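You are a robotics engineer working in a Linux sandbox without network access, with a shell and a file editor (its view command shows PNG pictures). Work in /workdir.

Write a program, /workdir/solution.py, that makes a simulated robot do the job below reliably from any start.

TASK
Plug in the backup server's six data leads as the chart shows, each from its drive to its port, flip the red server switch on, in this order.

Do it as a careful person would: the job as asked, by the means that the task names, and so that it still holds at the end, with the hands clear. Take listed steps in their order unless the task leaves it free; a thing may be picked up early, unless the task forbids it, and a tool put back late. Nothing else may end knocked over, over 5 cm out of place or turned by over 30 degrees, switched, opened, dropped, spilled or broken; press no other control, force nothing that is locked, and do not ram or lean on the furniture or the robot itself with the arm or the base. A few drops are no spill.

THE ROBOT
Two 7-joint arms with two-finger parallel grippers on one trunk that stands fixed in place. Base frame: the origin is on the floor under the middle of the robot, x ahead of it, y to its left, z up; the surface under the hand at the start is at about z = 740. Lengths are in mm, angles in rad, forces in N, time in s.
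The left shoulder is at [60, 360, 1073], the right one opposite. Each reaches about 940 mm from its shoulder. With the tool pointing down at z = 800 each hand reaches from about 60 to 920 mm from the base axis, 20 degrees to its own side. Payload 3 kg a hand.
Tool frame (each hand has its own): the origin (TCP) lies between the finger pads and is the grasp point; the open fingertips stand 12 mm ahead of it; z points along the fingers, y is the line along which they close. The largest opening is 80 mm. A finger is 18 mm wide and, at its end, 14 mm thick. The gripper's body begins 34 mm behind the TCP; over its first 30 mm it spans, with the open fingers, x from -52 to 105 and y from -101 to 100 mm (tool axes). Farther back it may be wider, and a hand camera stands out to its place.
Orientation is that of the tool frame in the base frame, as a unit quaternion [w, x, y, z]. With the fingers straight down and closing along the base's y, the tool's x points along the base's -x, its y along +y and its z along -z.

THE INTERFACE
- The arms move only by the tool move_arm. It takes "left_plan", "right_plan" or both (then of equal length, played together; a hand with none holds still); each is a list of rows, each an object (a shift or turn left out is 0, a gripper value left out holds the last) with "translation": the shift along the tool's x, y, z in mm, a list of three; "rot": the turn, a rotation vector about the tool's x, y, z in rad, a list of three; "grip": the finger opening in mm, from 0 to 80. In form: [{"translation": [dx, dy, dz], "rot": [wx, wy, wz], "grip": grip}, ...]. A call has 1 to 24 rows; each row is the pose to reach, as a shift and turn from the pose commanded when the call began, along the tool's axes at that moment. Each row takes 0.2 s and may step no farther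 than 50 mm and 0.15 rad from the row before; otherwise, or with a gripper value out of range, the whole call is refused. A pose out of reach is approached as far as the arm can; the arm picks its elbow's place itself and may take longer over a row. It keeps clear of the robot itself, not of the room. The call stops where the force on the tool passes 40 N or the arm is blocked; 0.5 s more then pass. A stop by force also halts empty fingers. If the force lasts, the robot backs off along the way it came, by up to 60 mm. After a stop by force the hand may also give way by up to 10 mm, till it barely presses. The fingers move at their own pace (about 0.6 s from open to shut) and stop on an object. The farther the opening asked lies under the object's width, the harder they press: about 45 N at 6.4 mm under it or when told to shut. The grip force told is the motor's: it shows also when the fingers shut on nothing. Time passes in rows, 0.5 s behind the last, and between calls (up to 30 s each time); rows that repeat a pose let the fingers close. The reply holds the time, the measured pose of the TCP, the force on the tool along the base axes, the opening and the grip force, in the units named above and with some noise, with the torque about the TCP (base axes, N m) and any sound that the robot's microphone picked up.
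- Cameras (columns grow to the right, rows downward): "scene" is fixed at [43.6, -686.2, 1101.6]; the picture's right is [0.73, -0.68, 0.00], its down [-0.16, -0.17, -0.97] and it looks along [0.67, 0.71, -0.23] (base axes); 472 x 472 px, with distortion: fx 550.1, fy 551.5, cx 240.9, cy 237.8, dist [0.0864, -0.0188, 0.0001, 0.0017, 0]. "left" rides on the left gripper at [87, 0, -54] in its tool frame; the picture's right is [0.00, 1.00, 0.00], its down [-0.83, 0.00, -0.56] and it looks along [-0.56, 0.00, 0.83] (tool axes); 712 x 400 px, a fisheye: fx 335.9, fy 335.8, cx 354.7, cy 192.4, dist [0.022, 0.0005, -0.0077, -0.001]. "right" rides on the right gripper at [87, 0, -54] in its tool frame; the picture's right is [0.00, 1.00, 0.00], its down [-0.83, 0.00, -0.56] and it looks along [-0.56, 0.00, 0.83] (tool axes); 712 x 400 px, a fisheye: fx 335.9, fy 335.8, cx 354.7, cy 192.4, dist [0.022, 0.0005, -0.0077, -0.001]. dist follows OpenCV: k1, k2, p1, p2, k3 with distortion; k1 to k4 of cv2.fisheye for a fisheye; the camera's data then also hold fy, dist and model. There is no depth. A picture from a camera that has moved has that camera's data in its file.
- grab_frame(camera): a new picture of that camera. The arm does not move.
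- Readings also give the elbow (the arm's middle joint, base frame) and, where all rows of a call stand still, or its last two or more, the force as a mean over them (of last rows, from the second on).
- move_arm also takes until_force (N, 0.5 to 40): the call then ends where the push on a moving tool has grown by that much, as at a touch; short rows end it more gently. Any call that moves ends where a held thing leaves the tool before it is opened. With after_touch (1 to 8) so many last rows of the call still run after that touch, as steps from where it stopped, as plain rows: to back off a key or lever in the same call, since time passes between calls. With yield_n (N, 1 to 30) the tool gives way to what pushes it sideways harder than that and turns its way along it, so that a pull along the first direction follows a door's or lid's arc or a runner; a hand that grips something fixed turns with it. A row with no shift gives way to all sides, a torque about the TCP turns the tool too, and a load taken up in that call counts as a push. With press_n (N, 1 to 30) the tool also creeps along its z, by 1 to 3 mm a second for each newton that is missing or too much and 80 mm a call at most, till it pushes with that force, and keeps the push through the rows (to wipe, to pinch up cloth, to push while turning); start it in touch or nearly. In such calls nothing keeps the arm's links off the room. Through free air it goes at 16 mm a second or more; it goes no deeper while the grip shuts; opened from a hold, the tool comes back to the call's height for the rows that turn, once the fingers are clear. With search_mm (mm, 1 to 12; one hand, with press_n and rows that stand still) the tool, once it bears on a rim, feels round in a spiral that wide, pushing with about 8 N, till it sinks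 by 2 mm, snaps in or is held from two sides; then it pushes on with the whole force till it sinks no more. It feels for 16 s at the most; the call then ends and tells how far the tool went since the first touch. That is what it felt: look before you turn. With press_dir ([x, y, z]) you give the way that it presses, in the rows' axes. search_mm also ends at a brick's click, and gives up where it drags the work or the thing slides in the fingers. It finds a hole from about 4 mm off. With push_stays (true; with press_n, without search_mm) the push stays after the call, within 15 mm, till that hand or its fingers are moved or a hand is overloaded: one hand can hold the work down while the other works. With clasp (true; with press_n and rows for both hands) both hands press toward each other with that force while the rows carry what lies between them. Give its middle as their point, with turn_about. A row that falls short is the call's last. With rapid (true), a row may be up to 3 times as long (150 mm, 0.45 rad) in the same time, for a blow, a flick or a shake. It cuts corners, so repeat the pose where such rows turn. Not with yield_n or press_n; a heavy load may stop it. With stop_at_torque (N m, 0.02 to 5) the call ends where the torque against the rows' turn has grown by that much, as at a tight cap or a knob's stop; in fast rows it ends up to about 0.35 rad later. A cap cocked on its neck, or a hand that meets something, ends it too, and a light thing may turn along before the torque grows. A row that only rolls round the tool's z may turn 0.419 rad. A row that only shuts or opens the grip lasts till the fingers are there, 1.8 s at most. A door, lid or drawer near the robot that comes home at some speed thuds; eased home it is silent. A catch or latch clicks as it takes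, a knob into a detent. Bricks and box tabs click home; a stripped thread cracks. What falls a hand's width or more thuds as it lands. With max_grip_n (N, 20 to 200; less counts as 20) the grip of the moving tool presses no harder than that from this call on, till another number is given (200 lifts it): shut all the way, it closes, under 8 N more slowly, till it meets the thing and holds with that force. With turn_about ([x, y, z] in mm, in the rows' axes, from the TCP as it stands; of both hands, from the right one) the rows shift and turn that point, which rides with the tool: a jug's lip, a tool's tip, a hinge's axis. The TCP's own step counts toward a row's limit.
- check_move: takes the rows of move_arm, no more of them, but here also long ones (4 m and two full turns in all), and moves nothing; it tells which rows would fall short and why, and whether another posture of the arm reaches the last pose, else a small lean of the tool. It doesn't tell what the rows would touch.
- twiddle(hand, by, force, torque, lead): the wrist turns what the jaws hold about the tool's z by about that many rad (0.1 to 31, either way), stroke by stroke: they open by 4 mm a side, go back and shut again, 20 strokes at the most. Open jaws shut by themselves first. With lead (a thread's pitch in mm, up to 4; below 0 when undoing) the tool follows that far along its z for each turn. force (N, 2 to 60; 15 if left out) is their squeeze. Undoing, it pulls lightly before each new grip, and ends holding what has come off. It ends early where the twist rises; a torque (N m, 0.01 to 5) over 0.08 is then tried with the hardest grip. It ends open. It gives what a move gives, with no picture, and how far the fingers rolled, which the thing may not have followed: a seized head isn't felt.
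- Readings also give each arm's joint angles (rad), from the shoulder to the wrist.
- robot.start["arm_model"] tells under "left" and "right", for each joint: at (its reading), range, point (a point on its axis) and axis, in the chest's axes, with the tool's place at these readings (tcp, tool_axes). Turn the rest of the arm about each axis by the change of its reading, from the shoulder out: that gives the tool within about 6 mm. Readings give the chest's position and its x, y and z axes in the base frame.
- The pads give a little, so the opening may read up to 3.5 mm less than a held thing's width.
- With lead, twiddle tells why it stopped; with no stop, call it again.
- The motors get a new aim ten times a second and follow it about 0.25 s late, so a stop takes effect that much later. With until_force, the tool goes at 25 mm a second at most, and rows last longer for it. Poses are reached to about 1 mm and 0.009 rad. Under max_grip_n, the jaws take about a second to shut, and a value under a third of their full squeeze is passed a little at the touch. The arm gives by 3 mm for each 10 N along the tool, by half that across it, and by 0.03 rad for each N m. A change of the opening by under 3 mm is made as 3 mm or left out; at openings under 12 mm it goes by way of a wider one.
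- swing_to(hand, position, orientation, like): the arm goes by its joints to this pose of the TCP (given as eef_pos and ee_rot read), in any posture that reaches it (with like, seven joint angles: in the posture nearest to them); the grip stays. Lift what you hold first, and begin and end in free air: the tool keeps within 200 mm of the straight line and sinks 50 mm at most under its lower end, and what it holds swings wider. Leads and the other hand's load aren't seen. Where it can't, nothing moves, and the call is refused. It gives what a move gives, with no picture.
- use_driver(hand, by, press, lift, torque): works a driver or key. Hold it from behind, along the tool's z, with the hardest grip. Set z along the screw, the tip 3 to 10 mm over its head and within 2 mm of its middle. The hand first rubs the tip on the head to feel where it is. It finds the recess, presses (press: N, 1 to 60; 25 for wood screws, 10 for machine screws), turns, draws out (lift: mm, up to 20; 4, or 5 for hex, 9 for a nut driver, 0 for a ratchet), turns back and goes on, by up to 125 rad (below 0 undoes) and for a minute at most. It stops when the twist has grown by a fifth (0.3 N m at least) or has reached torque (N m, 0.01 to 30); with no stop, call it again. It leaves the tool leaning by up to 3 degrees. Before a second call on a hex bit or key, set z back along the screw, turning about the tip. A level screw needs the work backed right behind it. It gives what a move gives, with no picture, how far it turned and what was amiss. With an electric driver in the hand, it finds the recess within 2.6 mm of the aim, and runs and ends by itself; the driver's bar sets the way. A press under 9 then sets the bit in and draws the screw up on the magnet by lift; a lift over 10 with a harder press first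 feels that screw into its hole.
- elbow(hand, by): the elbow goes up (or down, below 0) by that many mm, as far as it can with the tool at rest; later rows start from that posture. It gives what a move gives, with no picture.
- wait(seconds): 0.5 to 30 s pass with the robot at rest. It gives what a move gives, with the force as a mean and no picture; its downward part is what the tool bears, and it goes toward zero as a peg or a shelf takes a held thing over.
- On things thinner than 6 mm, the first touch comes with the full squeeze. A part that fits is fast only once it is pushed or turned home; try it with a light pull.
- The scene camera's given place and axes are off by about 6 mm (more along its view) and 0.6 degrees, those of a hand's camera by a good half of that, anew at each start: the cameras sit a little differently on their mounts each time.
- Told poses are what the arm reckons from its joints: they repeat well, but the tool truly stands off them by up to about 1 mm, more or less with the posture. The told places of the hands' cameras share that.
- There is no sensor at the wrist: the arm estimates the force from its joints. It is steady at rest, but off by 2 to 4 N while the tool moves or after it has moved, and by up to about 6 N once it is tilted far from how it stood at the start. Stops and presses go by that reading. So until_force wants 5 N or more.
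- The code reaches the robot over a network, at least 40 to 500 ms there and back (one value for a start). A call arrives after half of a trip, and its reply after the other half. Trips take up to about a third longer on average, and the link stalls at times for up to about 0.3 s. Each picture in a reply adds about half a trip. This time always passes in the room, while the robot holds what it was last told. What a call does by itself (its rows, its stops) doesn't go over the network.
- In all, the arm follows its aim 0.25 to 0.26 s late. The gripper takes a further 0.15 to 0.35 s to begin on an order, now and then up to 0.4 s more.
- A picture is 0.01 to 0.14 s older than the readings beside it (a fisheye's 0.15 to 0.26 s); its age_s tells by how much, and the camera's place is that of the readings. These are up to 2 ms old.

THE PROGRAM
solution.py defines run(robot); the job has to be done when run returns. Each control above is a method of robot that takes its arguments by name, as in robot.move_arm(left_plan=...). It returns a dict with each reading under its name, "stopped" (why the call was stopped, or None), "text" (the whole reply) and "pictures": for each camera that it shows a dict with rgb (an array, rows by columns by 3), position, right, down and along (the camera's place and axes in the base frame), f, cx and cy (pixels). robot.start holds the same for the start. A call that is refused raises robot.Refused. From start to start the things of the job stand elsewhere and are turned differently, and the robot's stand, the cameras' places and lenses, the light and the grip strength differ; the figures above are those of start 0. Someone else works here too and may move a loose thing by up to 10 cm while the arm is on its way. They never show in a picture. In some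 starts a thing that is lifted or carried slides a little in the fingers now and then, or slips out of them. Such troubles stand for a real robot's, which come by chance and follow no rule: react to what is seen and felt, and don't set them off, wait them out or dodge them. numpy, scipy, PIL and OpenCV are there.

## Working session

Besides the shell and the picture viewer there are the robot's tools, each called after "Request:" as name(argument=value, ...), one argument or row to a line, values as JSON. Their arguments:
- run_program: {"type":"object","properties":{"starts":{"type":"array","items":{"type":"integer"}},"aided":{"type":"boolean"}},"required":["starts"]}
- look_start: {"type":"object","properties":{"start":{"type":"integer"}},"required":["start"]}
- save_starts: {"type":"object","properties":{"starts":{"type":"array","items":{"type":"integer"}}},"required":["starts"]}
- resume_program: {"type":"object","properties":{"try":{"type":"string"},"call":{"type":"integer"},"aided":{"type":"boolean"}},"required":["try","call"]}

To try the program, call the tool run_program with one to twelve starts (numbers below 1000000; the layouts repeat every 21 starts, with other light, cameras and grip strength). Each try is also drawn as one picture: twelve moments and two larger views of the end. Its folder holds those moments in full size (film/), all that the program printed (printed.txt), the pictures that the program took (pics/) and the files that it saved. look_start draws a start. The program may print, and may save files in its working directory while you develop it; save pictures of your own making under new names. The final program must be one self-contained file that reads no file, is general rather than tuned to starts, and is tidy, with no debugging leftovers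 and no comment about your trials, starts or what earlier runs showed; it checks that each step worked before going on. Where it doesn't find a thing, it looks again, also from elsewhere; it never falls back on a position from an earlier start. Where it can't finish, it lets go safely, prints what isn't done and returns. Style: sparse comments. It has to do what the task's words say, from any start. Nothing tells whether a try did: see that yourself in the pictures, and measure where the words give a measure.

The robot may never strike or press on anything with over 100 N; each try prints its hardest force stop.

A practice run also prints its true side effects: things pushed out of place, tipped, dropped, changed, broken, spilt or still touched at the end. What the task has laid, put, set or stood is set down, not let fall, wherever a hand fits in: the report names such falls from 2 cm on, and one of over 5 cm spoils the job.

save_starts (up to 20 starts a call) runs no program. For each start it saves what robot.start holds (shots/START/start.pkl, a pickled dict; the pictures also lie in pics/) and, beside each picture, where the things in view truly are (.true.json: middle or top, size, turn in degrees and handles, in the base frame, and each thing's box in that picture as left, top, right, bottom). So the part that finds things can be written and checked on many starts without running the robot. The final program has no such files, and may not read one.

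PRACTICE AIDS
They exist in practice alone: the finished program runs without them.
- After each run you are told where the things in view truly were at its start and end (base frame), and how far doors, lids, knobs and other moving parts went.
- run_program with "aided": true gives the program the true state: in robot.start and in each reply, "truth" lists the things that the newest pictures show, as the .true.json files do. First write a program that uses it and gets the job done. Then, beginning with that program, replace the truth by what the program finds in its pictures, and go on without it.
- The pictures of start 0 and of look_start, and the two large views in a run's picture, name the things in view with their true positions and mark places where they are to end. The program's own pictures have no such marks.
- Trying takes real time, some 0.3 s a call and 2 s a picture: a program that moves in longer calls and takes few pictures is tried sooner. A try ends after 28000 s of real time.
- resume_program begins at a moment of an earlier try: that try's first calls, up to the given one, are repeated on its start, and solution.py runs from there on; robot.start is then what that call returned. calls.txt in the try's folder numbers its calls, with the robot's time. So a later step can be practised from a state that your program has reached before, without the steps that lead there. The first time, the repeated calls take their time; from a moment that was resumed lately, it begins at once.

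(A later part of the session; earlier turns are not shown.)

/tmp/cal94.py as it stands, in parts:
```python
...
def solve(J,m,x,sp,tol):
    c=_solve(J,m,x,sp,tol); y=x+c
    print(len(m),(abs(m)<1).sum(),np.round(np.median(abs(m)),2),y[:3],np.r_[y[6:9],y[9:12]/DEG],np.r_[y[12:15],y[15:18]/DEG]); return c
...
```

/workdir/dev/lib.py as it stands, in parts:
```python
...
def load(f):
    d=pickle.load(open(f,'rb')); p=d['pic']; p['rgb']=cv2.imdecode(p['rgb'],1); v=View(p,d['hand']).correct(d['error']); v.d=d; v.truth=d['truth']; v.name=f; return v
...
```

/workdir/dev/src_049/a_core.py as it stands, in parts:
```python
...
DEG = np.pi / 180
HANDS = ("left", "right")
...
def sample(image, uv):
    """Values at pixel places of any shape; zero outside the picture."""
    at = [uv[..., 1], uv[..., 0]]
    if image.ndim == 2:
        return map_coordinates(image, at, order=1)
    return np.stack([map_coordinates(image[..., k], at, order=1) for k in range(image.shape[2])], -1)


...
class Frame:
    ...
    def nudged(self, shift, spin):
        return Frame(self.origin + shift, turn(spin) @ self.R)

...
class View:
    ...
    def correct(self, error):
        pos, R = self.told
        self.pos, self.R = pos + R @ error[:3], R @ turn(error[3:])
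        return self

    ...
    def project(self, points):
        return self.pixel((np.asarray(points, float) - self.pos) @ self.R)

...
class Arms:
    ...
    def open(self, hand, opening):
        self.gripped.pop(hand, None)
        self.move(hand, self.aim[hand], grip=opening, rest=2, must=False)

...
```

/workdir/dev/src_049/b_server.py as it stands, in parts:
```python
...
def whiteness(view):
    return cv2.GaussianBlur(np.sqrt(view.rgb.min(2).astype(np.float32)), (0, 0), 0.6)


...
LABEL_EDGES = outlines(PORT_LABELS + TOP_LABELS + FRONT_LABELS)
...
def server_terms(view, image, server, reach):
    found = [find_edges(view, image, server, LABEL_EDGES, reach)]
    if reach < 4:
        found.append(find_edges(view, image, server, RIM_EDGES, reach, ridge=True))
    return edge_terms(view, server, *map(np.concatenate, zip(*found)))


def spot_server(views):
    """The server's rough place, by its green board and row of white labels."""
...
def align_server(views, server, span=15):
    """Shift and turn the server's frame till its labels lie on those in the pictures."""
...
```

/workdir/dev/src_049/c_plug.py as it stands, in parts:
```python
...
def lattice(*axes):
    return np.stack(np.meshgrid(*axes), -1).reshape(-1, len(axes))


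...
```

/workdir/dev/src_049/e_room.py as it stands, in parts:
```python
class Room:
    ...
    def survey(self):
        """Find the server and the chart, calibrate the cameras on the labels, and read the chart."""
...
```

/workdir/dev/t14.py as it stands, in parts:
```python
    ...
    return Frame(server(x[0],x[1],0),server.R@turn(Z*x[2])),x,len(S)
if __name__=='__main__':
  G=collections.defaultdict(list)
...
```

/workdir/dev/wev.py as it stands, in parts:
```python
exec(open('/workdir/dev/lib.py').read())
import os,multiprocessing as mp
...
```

```bash
cd /workdir; head -30 runs/049_start94/log.txt | cut -c1-260
```

```text
   3.5 survey swin l p[ 470  350 1070] hd-0 ln8 w80.0 F[0 1 0] el[  35  360 1399] q[ 0.  -0.3  0.   2.4  0.   1.2  0. ] 
   4.9 survey swin r p[ 470 -350 1070] hd0 ln8 w80.0 F[-1  0  1] el[  35 -363 1399] q[ 0.  -0.3 -0.   2.4 -0.   1.2  0. ] 
   9.1 survey move l p[671  66 925] hd-78 ln24 w80.0 F[-1  4 -1] el[ 273  309 1315] q[ 0.1  0.5  0.3  1.9  0.4  0.6 -1.3] 
  12.8 survey move l p[705 -49 947] hd-7 ln1 w80.0 F[0 2 1] el[ 295  193 1226] q[ 0.7  0.8 -0.1  1.1  0.1  1.2  0.4] 
  15.4 survey move l p[576 -65 860] hd-3 ln33 w80.0 F[-2  3  0] el[ 170  133 1280] q[ 1.3  0.7 -0.6  2.  -0.2  0.1  1. ] 
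  17.4 survey move l p[555 -83 936] hd-1 ln19 w80.0 F[0 0 0] el[ 174  187 1326] q[ 1.2  0.4 -0.4  2.  -0.1  0.5  0.9] 
  19.8 survey move l p[ 608  -19 1051] hd5 ln49 w80.0 F[-1  2  1] el[ 122  205 1354] q[ 1.6  0.4 -1.1  2.1 -0.8  0.3  1.5] 
  23.8 survey swin l p[ 470  350 1070] hd-0 ln8 w80.0 F[0 0 0] el[  35  361 1399] q[ 0.  -0.3 -0.   2.4  0.   1.2  0. ] 
  27.4 survey move r p[ 706 -234  928] hd86 ln24 w80.0 F[-1  1  1] el[ 277 -347 1317] q[ 0.   0.5  0.1  1.8  0.5  0.8 -1.7] 
  30.9 survey move r p[ 718 -126  949] hd15 ln1 w80.0 F[ 0 -1  2] el[ 277 -253 1292] q[ 0.5  0.6 -0.2  1.6  0.2  1.  -0. ] 
  33.3 survey move r p[ 580 -119  863] hd12 ln33 w80.0 F[ 0  1 -1] el[ 210 -224 1329] q[ 0.9  0.4 -0.4  2.4  0.1 -0.2  0.2] 
  35.3 survey move r p[ 558 -106  938] hd10 ln19 w80.0 F[-1  1  0] el[ 152 -270 1373] q[ 1.2  0.2 -0.7  2.4  0.   0.3  0.3] 
  37.7 survey move r p[ 619 -160 1052] hd5 ln49 w80.0 F[0 3 0] el[ 117 -247 1374] q[ 1.8  0.3 -1.6  2.4 -0.9 -0.2  1.2] 
  42.0 survey swin r p[ 470 -350 1070] hd-0 ln8 w80.0 F[ 0 -1  1] el[  35 -361 1399] q[ 0.  -0.3 -0.   2.4  0.   1.2  0. ] 
   # LEAD blue
  44.0 bpick swin l p[ 470  350 1070] hd-0 ln8 w80.0 F[ 0  1 -1] el[  35  361 1399] q[ 0.  -0.3 -0.   2.4  0.   1.2  0. ] 
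  45.5 bpick swin r p[ 470 -437 1070] hd-0 ln8 w80.0 F[-1  0  1] el[  42 -357 1399] q[-0.2 -0.3  0.   2.4 -0.   1.2 -0.2] 
   # TABLE 15 []
   # TABLE 16 [(0.96, [486.0, -517.0], 'd[-4.7  1.  -0. ] yaw0 tilt90/90'), (0.95, [478.0, -564.0], 'd[-4.9  1.3 -0. ] yaw1 tilt90/90')]
  49.7 bpick swin r p[ 486 -440 1040] hd-10 ln0 w80.0 F[-1  1  0] el[  44 -356 1399] q[-0.2 -0.3  0.   2.5  0.   1.  -0. ] 
  51.3 bpick move r p[ 486 -440 1040] hd-10 ln0 w25.2 F[0 1 0] el[  44 -356 1399] q[-0.2 -0.3  0.   2.5  0.   1.  -0. ] 
  53.5 bhome_in move r p[ 486 -517  835] hd-10 ln0 w25.2 F[0 1 0] el[ 197 -405 1366] q[-0.3  0.2 -0.1  2.6  0.   0.4 -0.2] 
   # TABLE 17 [(0.97, [485.0, -517.0], 'd[-5.3  1.3 -0.2] yaw-0 tilt90/90'), (0.9, [477.0, -563.0], 'd[-5.3  2.2 -0.7] yaw0 tilt91/90')]
  56.7 bpick move r p[ 486 -517  777] hd-10 ln0 w25.2 F[ 0 -1  0] el[ 243 -419 1337] q[-0.3  0.4 -0.   2.5  0.1  0.2 -0.2] 
  59.2 bpick move r p[ 485 -516  755] hd-10 ln0 w25.2 F[ 0 -1  2] el[ 260 -425 1323] q[-0.3  0.4 -0.   2.5  0.1  0.2 -0.2] 
  61.0 bpick move r p[ 485 -516  755] hd-10 ln0 w16.0 F[ 0 -1  2] el[ 260 -425 1323] q[-0.3  0.4 -0.   2.5  0.1  0.2 -0.2] 
  65.8 bhoist move r p[ 436 -400 1284] hd90 ln0 w16.1 F[1 1 0] el[ -30 -381 1386] q[ 0.1 -0.5 -0.1  2.  -0.1  1.6 -1.6] 
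  69.9 bhoist move r p[ 400  -67 1285] hd90 ln0 w16.0 F[ 0 -1  0] el[  21 -344 1397] q[ 0.3 -0.3  0.3  1.9  0.1  1.6 -1. ] 
  74.0 bcatch swin l p[ 430  200 1010] hd-120 ln35 w80.0 F[-3  2 -1] el[  68  359 1399] q[ 0.2 -0.2 -0.   2.5  0.6  1.2 -2.3] 
  75.3 bcatch move l p[ 430  200 1010] hd-120 ln35 w50.0 F[-3  2 -1] el[  68  359 1399] q[ 0.2 -0.2 -0.   2.5  0.6  1.2 -2.3] 
```

View /workdir/v/b.png

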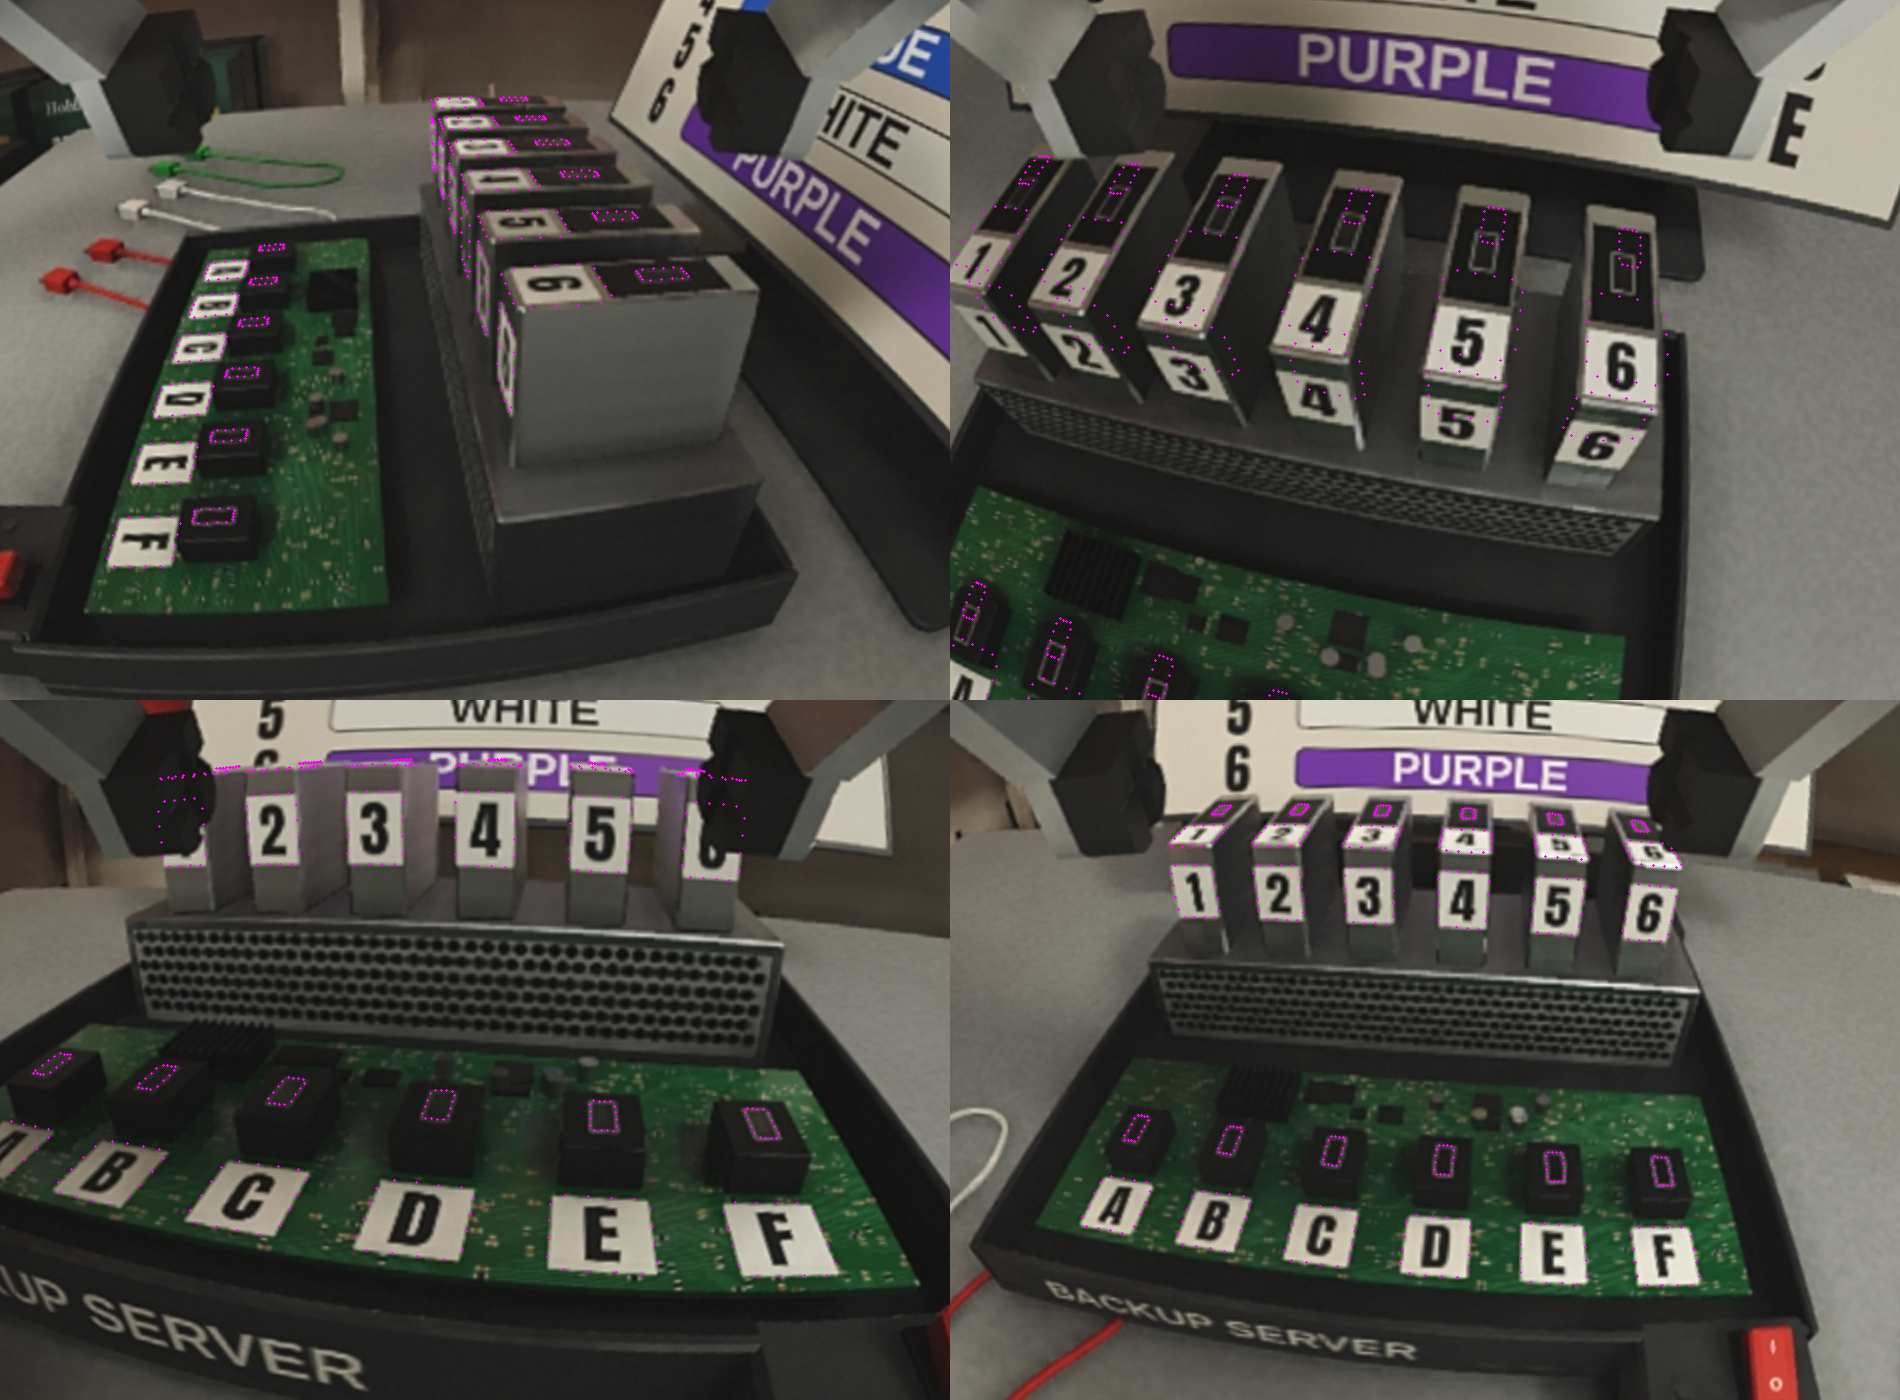

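```bash
cd /workdir; cat > /tmp/calall.py <<'E'
exec(open('/workdir/dev/lib.py').read())
def survey_views(run):
    fs=sorted(glob.glob(run+'/*survey.pk'))
    if len(fs)!=14: return None
    vs=[load(f) for f in fs]
    for v in vs: v.correct(np.zeros(6))
    return vs
def calibrate2(views, server, stages, z=2):
    images = [whiteness(view) for view in views]
    spread = np.r_[30, 30, z, 1e-4, 1e-4, 0.1, [2.5, 2.5, 4.5, 0.006, 0.006, 0.006] * 2,
                   [0.5, 0.5, 0.5, 0.002, 0.002, 0.002] * len(views)]
    x = np.zeros(len(spread))
    for reach,use in stages:
        frame = server.nudged(x[:3], x[3:6])
        slopes, misfits = [], []
        for i, (view, image) in enumerate(zip(views, images)):
            if i%4 not in use: continue
            mount, own = 6 + 6 * HANDS.index(view.hand) + np.arange(6), 18 + 6 * i + np.arange(6)
            misfit, by_frame, by_camera = server_terms(view.correct(x[mount] + x[own]), image, frame, reach)
            J = np.zeros((len(misfit), len(x)))
            J[:, :6], J[:, mount], J[:, own] = by_frame, by_camera, by_camera
            slopes.append(J)
            misfits.append(misfit)
        x = x + solve(np.vstack(slopes), np.concatenate(misfits), x, spread, reach / 4)
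    return server.nudged(x[:3], x[3:6]), x[6:18], np.array([(abs(m) < 1).sum() for m in misfits])
ALL=(0,1,2,3)
A=[(r,ALL) for r in (12, 9, 7, 5, 3.5, 3, 2.5, 2, 2)]
B=[(12,(3,)),(9,(3,)),(7,(3,)),(9,(0,2,3)),(7,(0,2,3)),(5,(0,2,3))]+[(r,ALL) for r in (9, 7, 5, 3.5, 3, 2.5, 2, 2)]
if __name__=='__main__':
  for run in sorted(sum([glob.glob('runs/'+a+'*') for a in sys.argv[1:]],[])):
    vs=survey_views(run)
    if not vs: print(run,'skip'); continue
    t=vs[-10:]; views=t[:4]+t[5:9]
    server=spot_server(vs[:2])
    for n in (1,2): server=align_server(views[:n],server)
    server=align_server(views,server,5)
    out=run[5:].ljust(13)
    for st in (A,B):
        s,e,c=calibrate2(views,server,st); out+=' | %s %s %d'%(s.origin.round(1),c,c.sum())
    print(out,flush=True)
E
time python3 /tmp/calall.py 047 048 049
```

```text
047_start44   | [619.  -74.4   0.7] [166 318 235 366 235 306 273 419] 2318 | [619.  -74.4   0.7] [166 318 235 366 235 306 273 419] 2318
047_start46   | [585.1 -82.5   0.5] [148 317 212 402 215 316 261 390] 2261 | [585.1 -82.5   0.5] [149 317 212 402 215 316 260 391] 2262
047_start63   | [638.2  33.5   0.5] [208 319 255 394 211 295 267 379] 2328 | [638.2  33.5   0.5] [208 319 255 394 211 295 267 379] 2328
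047_start73   | [621.2 -85.6  -0.9] [174 330 244 405 220 306 255 415] 2349 | [621.2 -85.6  -0.9] [170 331 244 404 220 306 255 415] 2345
047_start77   | [ 670.  -101.2   -0.2] [132 315 235 365 164 267 200 324] 2002 | [ 670.  -101.2   -0.2] [131 315 235 366 165 267 200 323] 2002
047_start78   | [ 600.1 -117.6    0.3] [241 339 238 383 164 284 232 343] 2224 | [ 600.1 -117.5    0.3] [240 339 238 382 164 284 232 343] 2222
047_start80   | [621.6 -56.7  -0.9] [162 330 233 371 229 316 245 433] 2319 | [621.6 -56.7  -0.9] [162 330 233 371 229 316 245 433] 2319
047_start97   | [669.3 -68.4   0.1] [223 331 273 393 256 303 269 466] 2514 | [669.4 -68.4   0.1] [225 331 273 393 256 303 269 466] 2516
048_start43   | [619.5  12.7  -0.3] [173 316 265 418 227 312 258 431] 2400 | [619.5  12.7  -0.3] [169 316 265 419 228 312 258 431] 2398
048_start45   | [618.  -81.9   0.4] [169 273 171 292 145 257 188 317] 1812 | [618.  -81.9   0.4] [169 273 170 292 145 257 188 317] 1811
048_start48   | [ 564.4 -112.3   -0.1] [164 327 256 426 244 317 267 437] 2438 | [ 564.5 -112.3   -0.1] [165 327 256 426 244 317 267 437] 2439
048_start49   | [622.  -52.4  -0.2] [156 332 261 413 230 316 253 424] 2385 | [622.  -52.4  -0.2] [156 332 261 413 230 316 253 424] 2385
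048_start50   | [486.3  64.   -0.1] [202 345 269 415 250 329 268 448] 2526 | [486.3  64.   -0.1] [200 345 269 414 251 329 268 448] 2524
048_start51   | [656.9 -77.6   1. ] [214 329 254 390 247 320 269 436] 2459 | [656.9 -77.6   1. ] [214 328 254 390 247 320 269 436] 2458
048_start53   | [507.1  -4.2  -0.4] [211 326 270 420 214 299 256 382] 2378 | [507.1  -4.2  -0.4] [209 326 270 420 214 299 256 382] 2376
048_start54   | [558.7 -55.6   0.1] [214 327 249 431 179 287 229 356] 2272 | [558.7 -55.6   0.1] [214 327 249 431 180 287 229 356] 2273
048_start58   | [553.9 -77.5   0.2] [175 301 243 353 194 304 241 360] 2171 | [553.9 -77.5   0.2] [175 300 243 353 194 304 241 360] 2170
048_start60   | [578.4 -61.6  -0.5] [199 327 266 402 187 282 216 394] 2273 | [578.4 -61.6  -0.5] [198 327 266 402 186 282 216 395] 2272
048_start61   | [630.4 -68.1  -0.1] [209 323 254 397 205 305 258 409] 2360 | [630.4 -68.   -0. ] [209 324 254 397 205 305 258 409] 2361
048_start68   | [620.8 -65.7  -0.1] [173 325 230 363 214 297 255 423] 2280 | [620.8 -65.7  -0.1] [173 325 230 363 214 297 255 423] 2280
049_start100  | [553.1 -77.3   0.2] [168 311 239 376 214 304 239 414] 2265 | [553.1 -77.4   0.2] [167 311 239 376 214 304 239 413] 2263
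049_start101  | [621.  -58.    0.4] [145 326 244 393 209 297 243 410] 2267 | [621.  -58.    0.4] [145 326 244 393 210 297 243 410] 2268
049_start118  | [670.4 -68.7   0.5] [203 302 267 406 194 288 234 388] 2282 | [670.4 -68.7   0.5] [207 302 267 406 194 288 234 389] 2287
049_start122  | [622.2 -57.    0.2] [160 315 247 369 207 313 244 406] 2261 | [622.2 -57.    0.2] [162 315 247 369 207 313 244 406] 2263
049_start65   | [619.4 -73.8   0.4] [206 331 266 440 213 288 245 417] 2406 | [619.4 -73.8   0.4] [204 330 266 440 212 288 245 419] 2404
049_start67   | [586.1 -83.2   0.3] [174 331 251 404 247 308 270 424] 2409 | [586.1 -83.2   0.3] [174 331 251 405 247 308 270 424] 2410
049_start69   | [ 563.4 -111.9    0.2] [176 327 260 408 210 316 249 429] 2375 | [ 563.4 -111.9    0.2] [177 327 261 408 211 316 249 429] 2378
049_start79   | [553.5 -77.1   0.2] [194 303 261 362 207 293 245 387] 2252 | [553.5 -77.1   0.2] [194 303 261 363 207 293 245 388] 2254
049_start81   | [578.1 -61.5   0.6] [193 327 264 403 256 310 262 446] 2461 | [578.1 -61.5   0.6] [192 328 264 403 256 310 262 446] 2461
049_start84   | [638.6  33.3   0.6] [163 327 252 377 181 307 236 365] 2208 | [638.6  33.3   0.6] [163 327 252 377 180 307 236 365] 2207
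049_start94   | [622.4 -86.3  -3.8] [178 334 239 397 235  69 245 454] 2151 | [621.7 -85.8  -0.4] [180 331 239 396 235 293 244 456] 2374
049_start99   | [ 600.5 -116.7    0.5] [198 313 263 413 203 294 254 376] 2314 | [ 600.5 -116.7    0.5] [198 313 263 414 203 294 254 376] 2315
real	0m43.260s
user	1m2.553s
sys	0m0.500s
```

```bash
cd /workdir; cat > /tmp/calstress.py <<'E'
import sys; sys.argv=sys.argv[:1]+sys.argv[1:]
src=open('/tmp/calall.py').read().split("if __name__")[0]; exec(src)
rng=np.random.default_rng(int(sys.argv[1]))
C=[(12,(3,)),(8,(3,)),(9,(0,2,3)),(6,(0,2,3))]+[(r,ALL) for r in (9, 7, 5, 3.5, 3, 2.5, 2, 2)]
D=[(12,(3,)),(9,(3,)),(5,(3,)),(12,(2,3)),(7,(2,3)),(9,(0,2,3)),(5,(0,2,3))]+[(r,ALL) for r in (9, 7, 5, 3.5, 3, 2.5, 2, 2)]
V={'A':(A,2),'B':(B,2),'B1':(B,0.8),'C1':(C,0.8),'D1':(D,0.8)}
fails={k:0 for k in V}; n=0
for run in sorted(sum([glob.glob('runs/'+a+'*') for a in sys.argv[2:]],[])):
    vs=survey_views(run)
    t=vs[-10:]; views=t[:4]+t[5:9]
    server=spot_server(vs[:2])
    for k in (1,2): server=align_server(views[:k],server)
    server=align_server(views,server,5)
    s0,e0,c0=calibrate2(views,server,B)
    told=[v.told for v in views]
    for rep in range(2):
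        want={h:rng.normal(size=6)*np.array([2.5,2.5,4.5,.006,.006,.006])*1.3 for h in HANDS}
        for v,tl in zip(views,told):
            v.told=tl; v.correct(e0[6*HANDS.index(v.hand):][:6]); v.told=(v.pos,v.R); v.correct(-want[v.hand]); v.told=(v.pos,v.R)
        server=s0.nudged(rng.normal(size=3)*[5,5,0],Z*rng.normal()*2*DEG); server.origin[2]=0
        for k in (1,2): server=align_server(views[:k],server)
        server=align_server(views,server,5)
        out=run[5:].ljust(13); bad=False; n+=1
        for k,(st,z) in V.items():
            s,e,c=calibrate2(views,server,st,z); f=np.linalg.norm(s.origin-s0.origin)>1 or (c/c0).min()<0.85; fails[k]+=f; bad|=f
            out+=' | %s %s %.2f %d'%(k,(s.origin-s0.origin).round(1),(c/c0).min(),c.min())
        if bad: print(out,flush=True)
print(n,fails)
E
export OMP_NUM_THREADS=1 OPENBLAS_NUM_THREADS=1; (python3 /tmp/calstress.py 1 047 049 > /tmp/s1.txt &  python3 /tmp/calstress.py 2 048 043 > /tmp/s2.txt; wait); cat /tmp/s1.txt /tmp/s2.txt
```

```text
047_start44   | A [1.1 2.  0.5] 0.15 45 | B [-1.8 -3.3 -4.3] 0.10 26 | B1 [-3.  -2.3 -1.9] 0.13 31 | C1 [-2.8 -2.1 -1.9] 0.14 33 | D1 [ 0.2 -0.3 -0.7] 0.27 114
047_start78   | A [ 0.6  0.  -0.8] 0.07 21 | B [-0.2  1.3  1.7] 0.12 29 | B1 [-0.6  1.   0.7] 0.09 20 | C1 [-0.6  0.9  0.7] 0.12 27 | D1 [-0.4  1.4  0.7] 0.13 31
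047_start80   | A [ 0.1 -0.1  1.6] 0.99 163 | B [ 0.1 -0.1  1.6] 0.99 163 | B1 [ 0.1 -0.1  1.2] 0.99 164 | C1 [ 0.1 -0.1  1.2] 0.99 163 | D1 [ 0.1 -0.1  1.2] 0.99 163
047_start97   | A [ 0.9 -0.2 -2.4] 0.17 50 | B [-0.   0.  -0.4] 1.00 225 | B1 [-0.   0.  -0.3] 1.00 225 | C1 [-0.   0.  -0.3] 1.00 226 | D1 [ 0.   0.  -0.3] 1.00 225
049_start100  | A [ 1.7 -1.2  0.4] 0.10 23 | B [-1.7  1.7  0.6] 0.10 30 | B1 [-1.7  2.4  0.2] 0.11 32 | C1 [-1.6  1.1 -0.3] 0.06 14 | D1 [-1.3  1.8 -0.1] 0.09 29
049_start122  | A [-0.8  1.   4.3] 0.18 56 | B [-0.  -0.2 -0.1] 0.96 155 | B1 [-0.  -0.2 -0.1] 0.96 156 | C1 [-0.  -0.2 -0.1] 0.96 156 | D1 [-0.  -0.2 -0.1] 0.96 155
049_start65   | A [ 6.9  6.1 -2.9] 0.20 55 | B [-0.1 -0.4 -0.2] 1.00 204 | B1 [-0.1 -0.4 -0.3] 1.00 204 | C1 [-0.1 -0.4 -0.3] 1.00 204 | D1 [-0.1 -0.4 -0.3] 1.00 204
049_start67   | A [-0.9 -0.4 -0.8] 0.31 84 | B [-0.1  0.2 -0.3] 0.99 175 | B1 [-0.1  0.2 -0.3] 0.99 175 | C1 [-0.1  0.2 -0.3] 0.99 174 | D1 [-0.1  0.2 -0.3] 0.99 174
049_start69   | A [-2.3 -1.4 -0.1] 0.34 63 | B [-0.2 -0.2 -0.4] 1.00 178 | B1 [-0.2 -0.2 -0.3] 1.00 177 | C1 [-0.2 -0.2 -0.4] 1.00 177 | D1 [-0.2 -0.2 -0.3] 0.99 176
049_start79   | A [-0.3  2.2  0.4] 0.27 52 | B [ 0.  -0.3  0.4] 0.99 194 | B1 [ 0.  -0.3  0.2] 0.99 194 | C1 [ 0.  -0.3  0.2] 1.00 194 | D1 [ 0.  -0.3  0.2] 0.99 194
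049_start81   | A [-1.4 -1.2  0.1] 0.21 64 | B [-0.  -0.5  0.2] 1.00 193 | B1 [-0.1 -0.5 -0.2] 1.00 193 | C1 [-0.1 -0.5 -0.2] 1.00 193 | D1 [-0.1 -0.5 -0.2] 1.00 193
049_start84   | A [-1.9  2.5  0.2] 0.16 28 | B [-0.2 -0.1 -0.8] 1.00 163 | B1 [-0.2 -0.1 -0.7] 1.00 163 | C1 [-0.2 -0.1 -0.7] 1.00 163 | D1 [-0.2 -0.1 -0.7] 1.00 163
049_start99   | A [ 0.4  0.2 -2. ] 0.18 67 | B [-1.4 -0.5 -1.4] 0.14 29 | B1 [-2.2  0.9 -0.6] 0.17 35 | C1 [-5.8 -0.9 -0.3] 0.10 20 | D1 [-0.8  2.1 -0.5] 0.12 24
40 {'A': np.int64(13), 'B': np.int64(5), 'B1': np.int64(5), 'C1': np.int64(5), 'D1': np.int64(5)}Traceback (most recent call last):
  File "/tmp/calstress.py", line 10, in <module>
    t=vs[-10:]; views=t[:4]+t[5:9]
      ~~^^^^^^
TypeError: 'NoneType' object is not subscriptable
```

```bash
cd /workdir; python3 - <<'E'
s=open('/tmp/calall.py').read()
s=s.replace("def calibrate2(views, server, stages, z=2):","""def best_pan(view, image, server):
    points, inward = LABEL_EDGES[:2, ::2]
    shifts = lattice(*[np.arange(-30, 31, 2)] * 2)
    score = sum(sign * sample(image, view.project(server(points + sign * 2.5 * inward)) + shifts[:, None]) for sign in (1, -1))
    du, dv = shifts[score.sum(1).argmax()] / view.f
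    return np.r_[0, 0, 0, dv, -du, 0]
def calibrate2(views, server, stages, z=2, pan=False):""")
s=s.replace("    x = np.zeros(len(spread))\n","    x = np.zeros(len(spread))\n    if pan: x[18:]=np.concatenate([best_pan(v.correct(np.zeros(6)),i,server) for v,i in zip(views,images)])\n")
open('/tmp/calall.py','w').write(s)
s=open('/tmp/calstress.py').read()
s=s.replace("V={'A':(A,2),'B':(B,2),'B1':(B,0.8),'C1':(C,0.8),'D1':(D,0.8)}","E=[(r,ALL) for r in (9, 7, 5, 3.5, 3, 2.5, 2, 2)]\nF=[(r,ALL) for r in (7, 7, 5, 3.5, 3, 2.5, 2, 2)]\nV={'B1':(B,1,False),'E':(E,1,True),'F':(F,1,True),'BP':(B,1,True)}")
s=s.replace("for k,(st,z) in V.items()","for k,(st,z,pan) in V.items()").replace("server,st,z)","server,st,z,pan)").replace("    t=vs[-10:]","    if not vs: continue\n    t=vs[-10:]").replace("*1.3","*1.5")
s=s.replace("for k in (1,2): server=align_server(views[:k],server)\n        server=align","[v.correct(np.zeros(6)) for v in views]\n        for k in (1,2): server=align_server(views[:k],server)\n        server=align")
open('/tmp/calstress.py','w').write(s)
E
export OMP_NUM_THREADS=1 OPENBLAS_NUM_THREADS=1; (python3 /tmp/calstress.py 1 047 049 > /tmp/s1.txt &  python3 /tmp/calstress.py 2 048 043 > /tmp/s2.txt; wait); cat /tmp/s1.txt /tmp/s2.txt
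```

```text
047_start44   | B1 [-1.6 -2.4 -0.1] 0.16 48 | E [ 0.1 -0.1 -0.8] 1.00 167 | F [ 0.1 -0.1 -0.8] 1.00 166 | BP [ 0.1 -0.1 -0.8] 1.00 167
047_start78   | B1 [-0.6  1.   1. ] 0.12 28 | E [-0.2  0.1 -0.4] 0.99 162 | F [-0.2  0.1 -0.4] 0.99 162 | BP [-0.2  0.1 -0.4] 0.99 162
047_start80   | B1 [ 0.2 -0.1  1.5] 0.99 164 | E [ 0.2 -0.1  1.5] 0.99 164 | F [ 0.2 -0.1  1.5] 0.99 164 | BP [ 0.2 -0.1  1.5] 0.99 164
049_start100  | B1 [-4.6 28.8  0.5] 0.05 20 | E [-8.9 25.1 -2.1] 0.10 23 | F [-5.8 22.1 -1. ] 0.05 12 | BP [-7.6 16.9  0.5] 0.21 38
049_start118  | B1 [-0.  -0.1 -0.7] 1.00 194 | E [-0.7  0.6 -1. ] 0.35 93 | F [-0.7  0.6 -1. ] 0.35 93 | BP [-0.  -0.1 -0.7] 1.00 194
049_start122  | B1 [-7.6  0.   0.2] 0.11 27 | E [-1.3 -0.6  0.1] 0.33 53 | F [-1.3 -0.6  0.2] 0.33 54 | BP [-0.1 -0.2 -0.1] 0.96 155
049_start69   | B1 [-1.8 -0.9 -0.1] 0.36 64 | E [-0.2 -0.2 -0.4] 0.99 176 | F [-0.2 -0.2 -0.4] 1.00 178 | BP [-0.2 -0.2 -0.4] 0.99 176
049_start99   | B1 [-2.2  1.  -0.7] 0.13 26 | E [ 0.   0.5 -1. ] 0.99 200 | F [ 0.   0.5 -1. ] 0.99 201 | BP [ 0.   0.5 -1. ] 0.99 200
40 {'B1': np.int64(7), 'E': np.int64(5), 'F': np.int64(5), 'BP': np.int64(3)}
043_start27   | B1 [-0.2 -0.1 -0.3] 1.00 143 | E [-4.9  4.3  0.4] 0.15 22 | F [-4.9  4.4  0.4] 0.14 20 | BP [-0.2 -0.1 -0.3] 1.00 143
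048_start43   | B1 [ 0.1  0.8 -0.6] 0.66 111 | E [-0.2 -0.1 -0.4] 1.00 174 | F [-0.2 -0.1 -0.4] 1.00 174 | BP [-0.2 -0.1 -0.4] 1.00 173
048_start49   | B1 [4.9 6.1 0.3] 0.22 55 | E [0.1 0.2 0.2] 1.00 161 | F [0.1 0.2 0.2] 1.00 161 | BP [0.1 0.2 0.2] 1.00 161
048_start50   | B1 [-2.1 40.   0.7] 0.78 187 | E [-2.1 40.   0.7] 0.78 186 | F [-2.1 40.   0.7] 0.78 189 | BP [-2.1 40.   0.7] 0.78 187
048_start50   | B1 [  0.9 -38.2   0.9] 0.35 88 | E [  0.8 -23.8   1.1] 0.11 30 | F [  1.1 -23.3   1.1] 0.11 30 | BP [  1.1 -32.3   0.2] 0.28 75
048_start51   | B1 [-1.5 -0.4 -1.3] 0.17 54 | E [ 0.1  0.2 -0.4] 0.99 213 | F [ 0.1  0.2 -0.4] 1.00 213 | BP [ 0.1  0.2 -0.4] 0.99 213
048_start60   | B1 [ 3.9  3.6 -0.1] 0.21 46 | E [ 0.  -0.2 -0.2] 0.99 185 | F [-0.  -0.2 -0.2] 0.98 183 | BP [-0.  -0.2 -0.2] 0.99 185
048_start68   | B1 [  5.6 -34.7   1. ] 0.18 48 | E [ -0.8 -39.9   0.9] 0.79 137 | F [ -0.8 -39.9   0.9] 0.79 137 | BP [ -0.8 -39.9   0.9] 0.79 137
38 {'B1': np.int64(7), 'E': np.int64(4), 'F': np.int64(4), 'BP': np.int64(3)}
```

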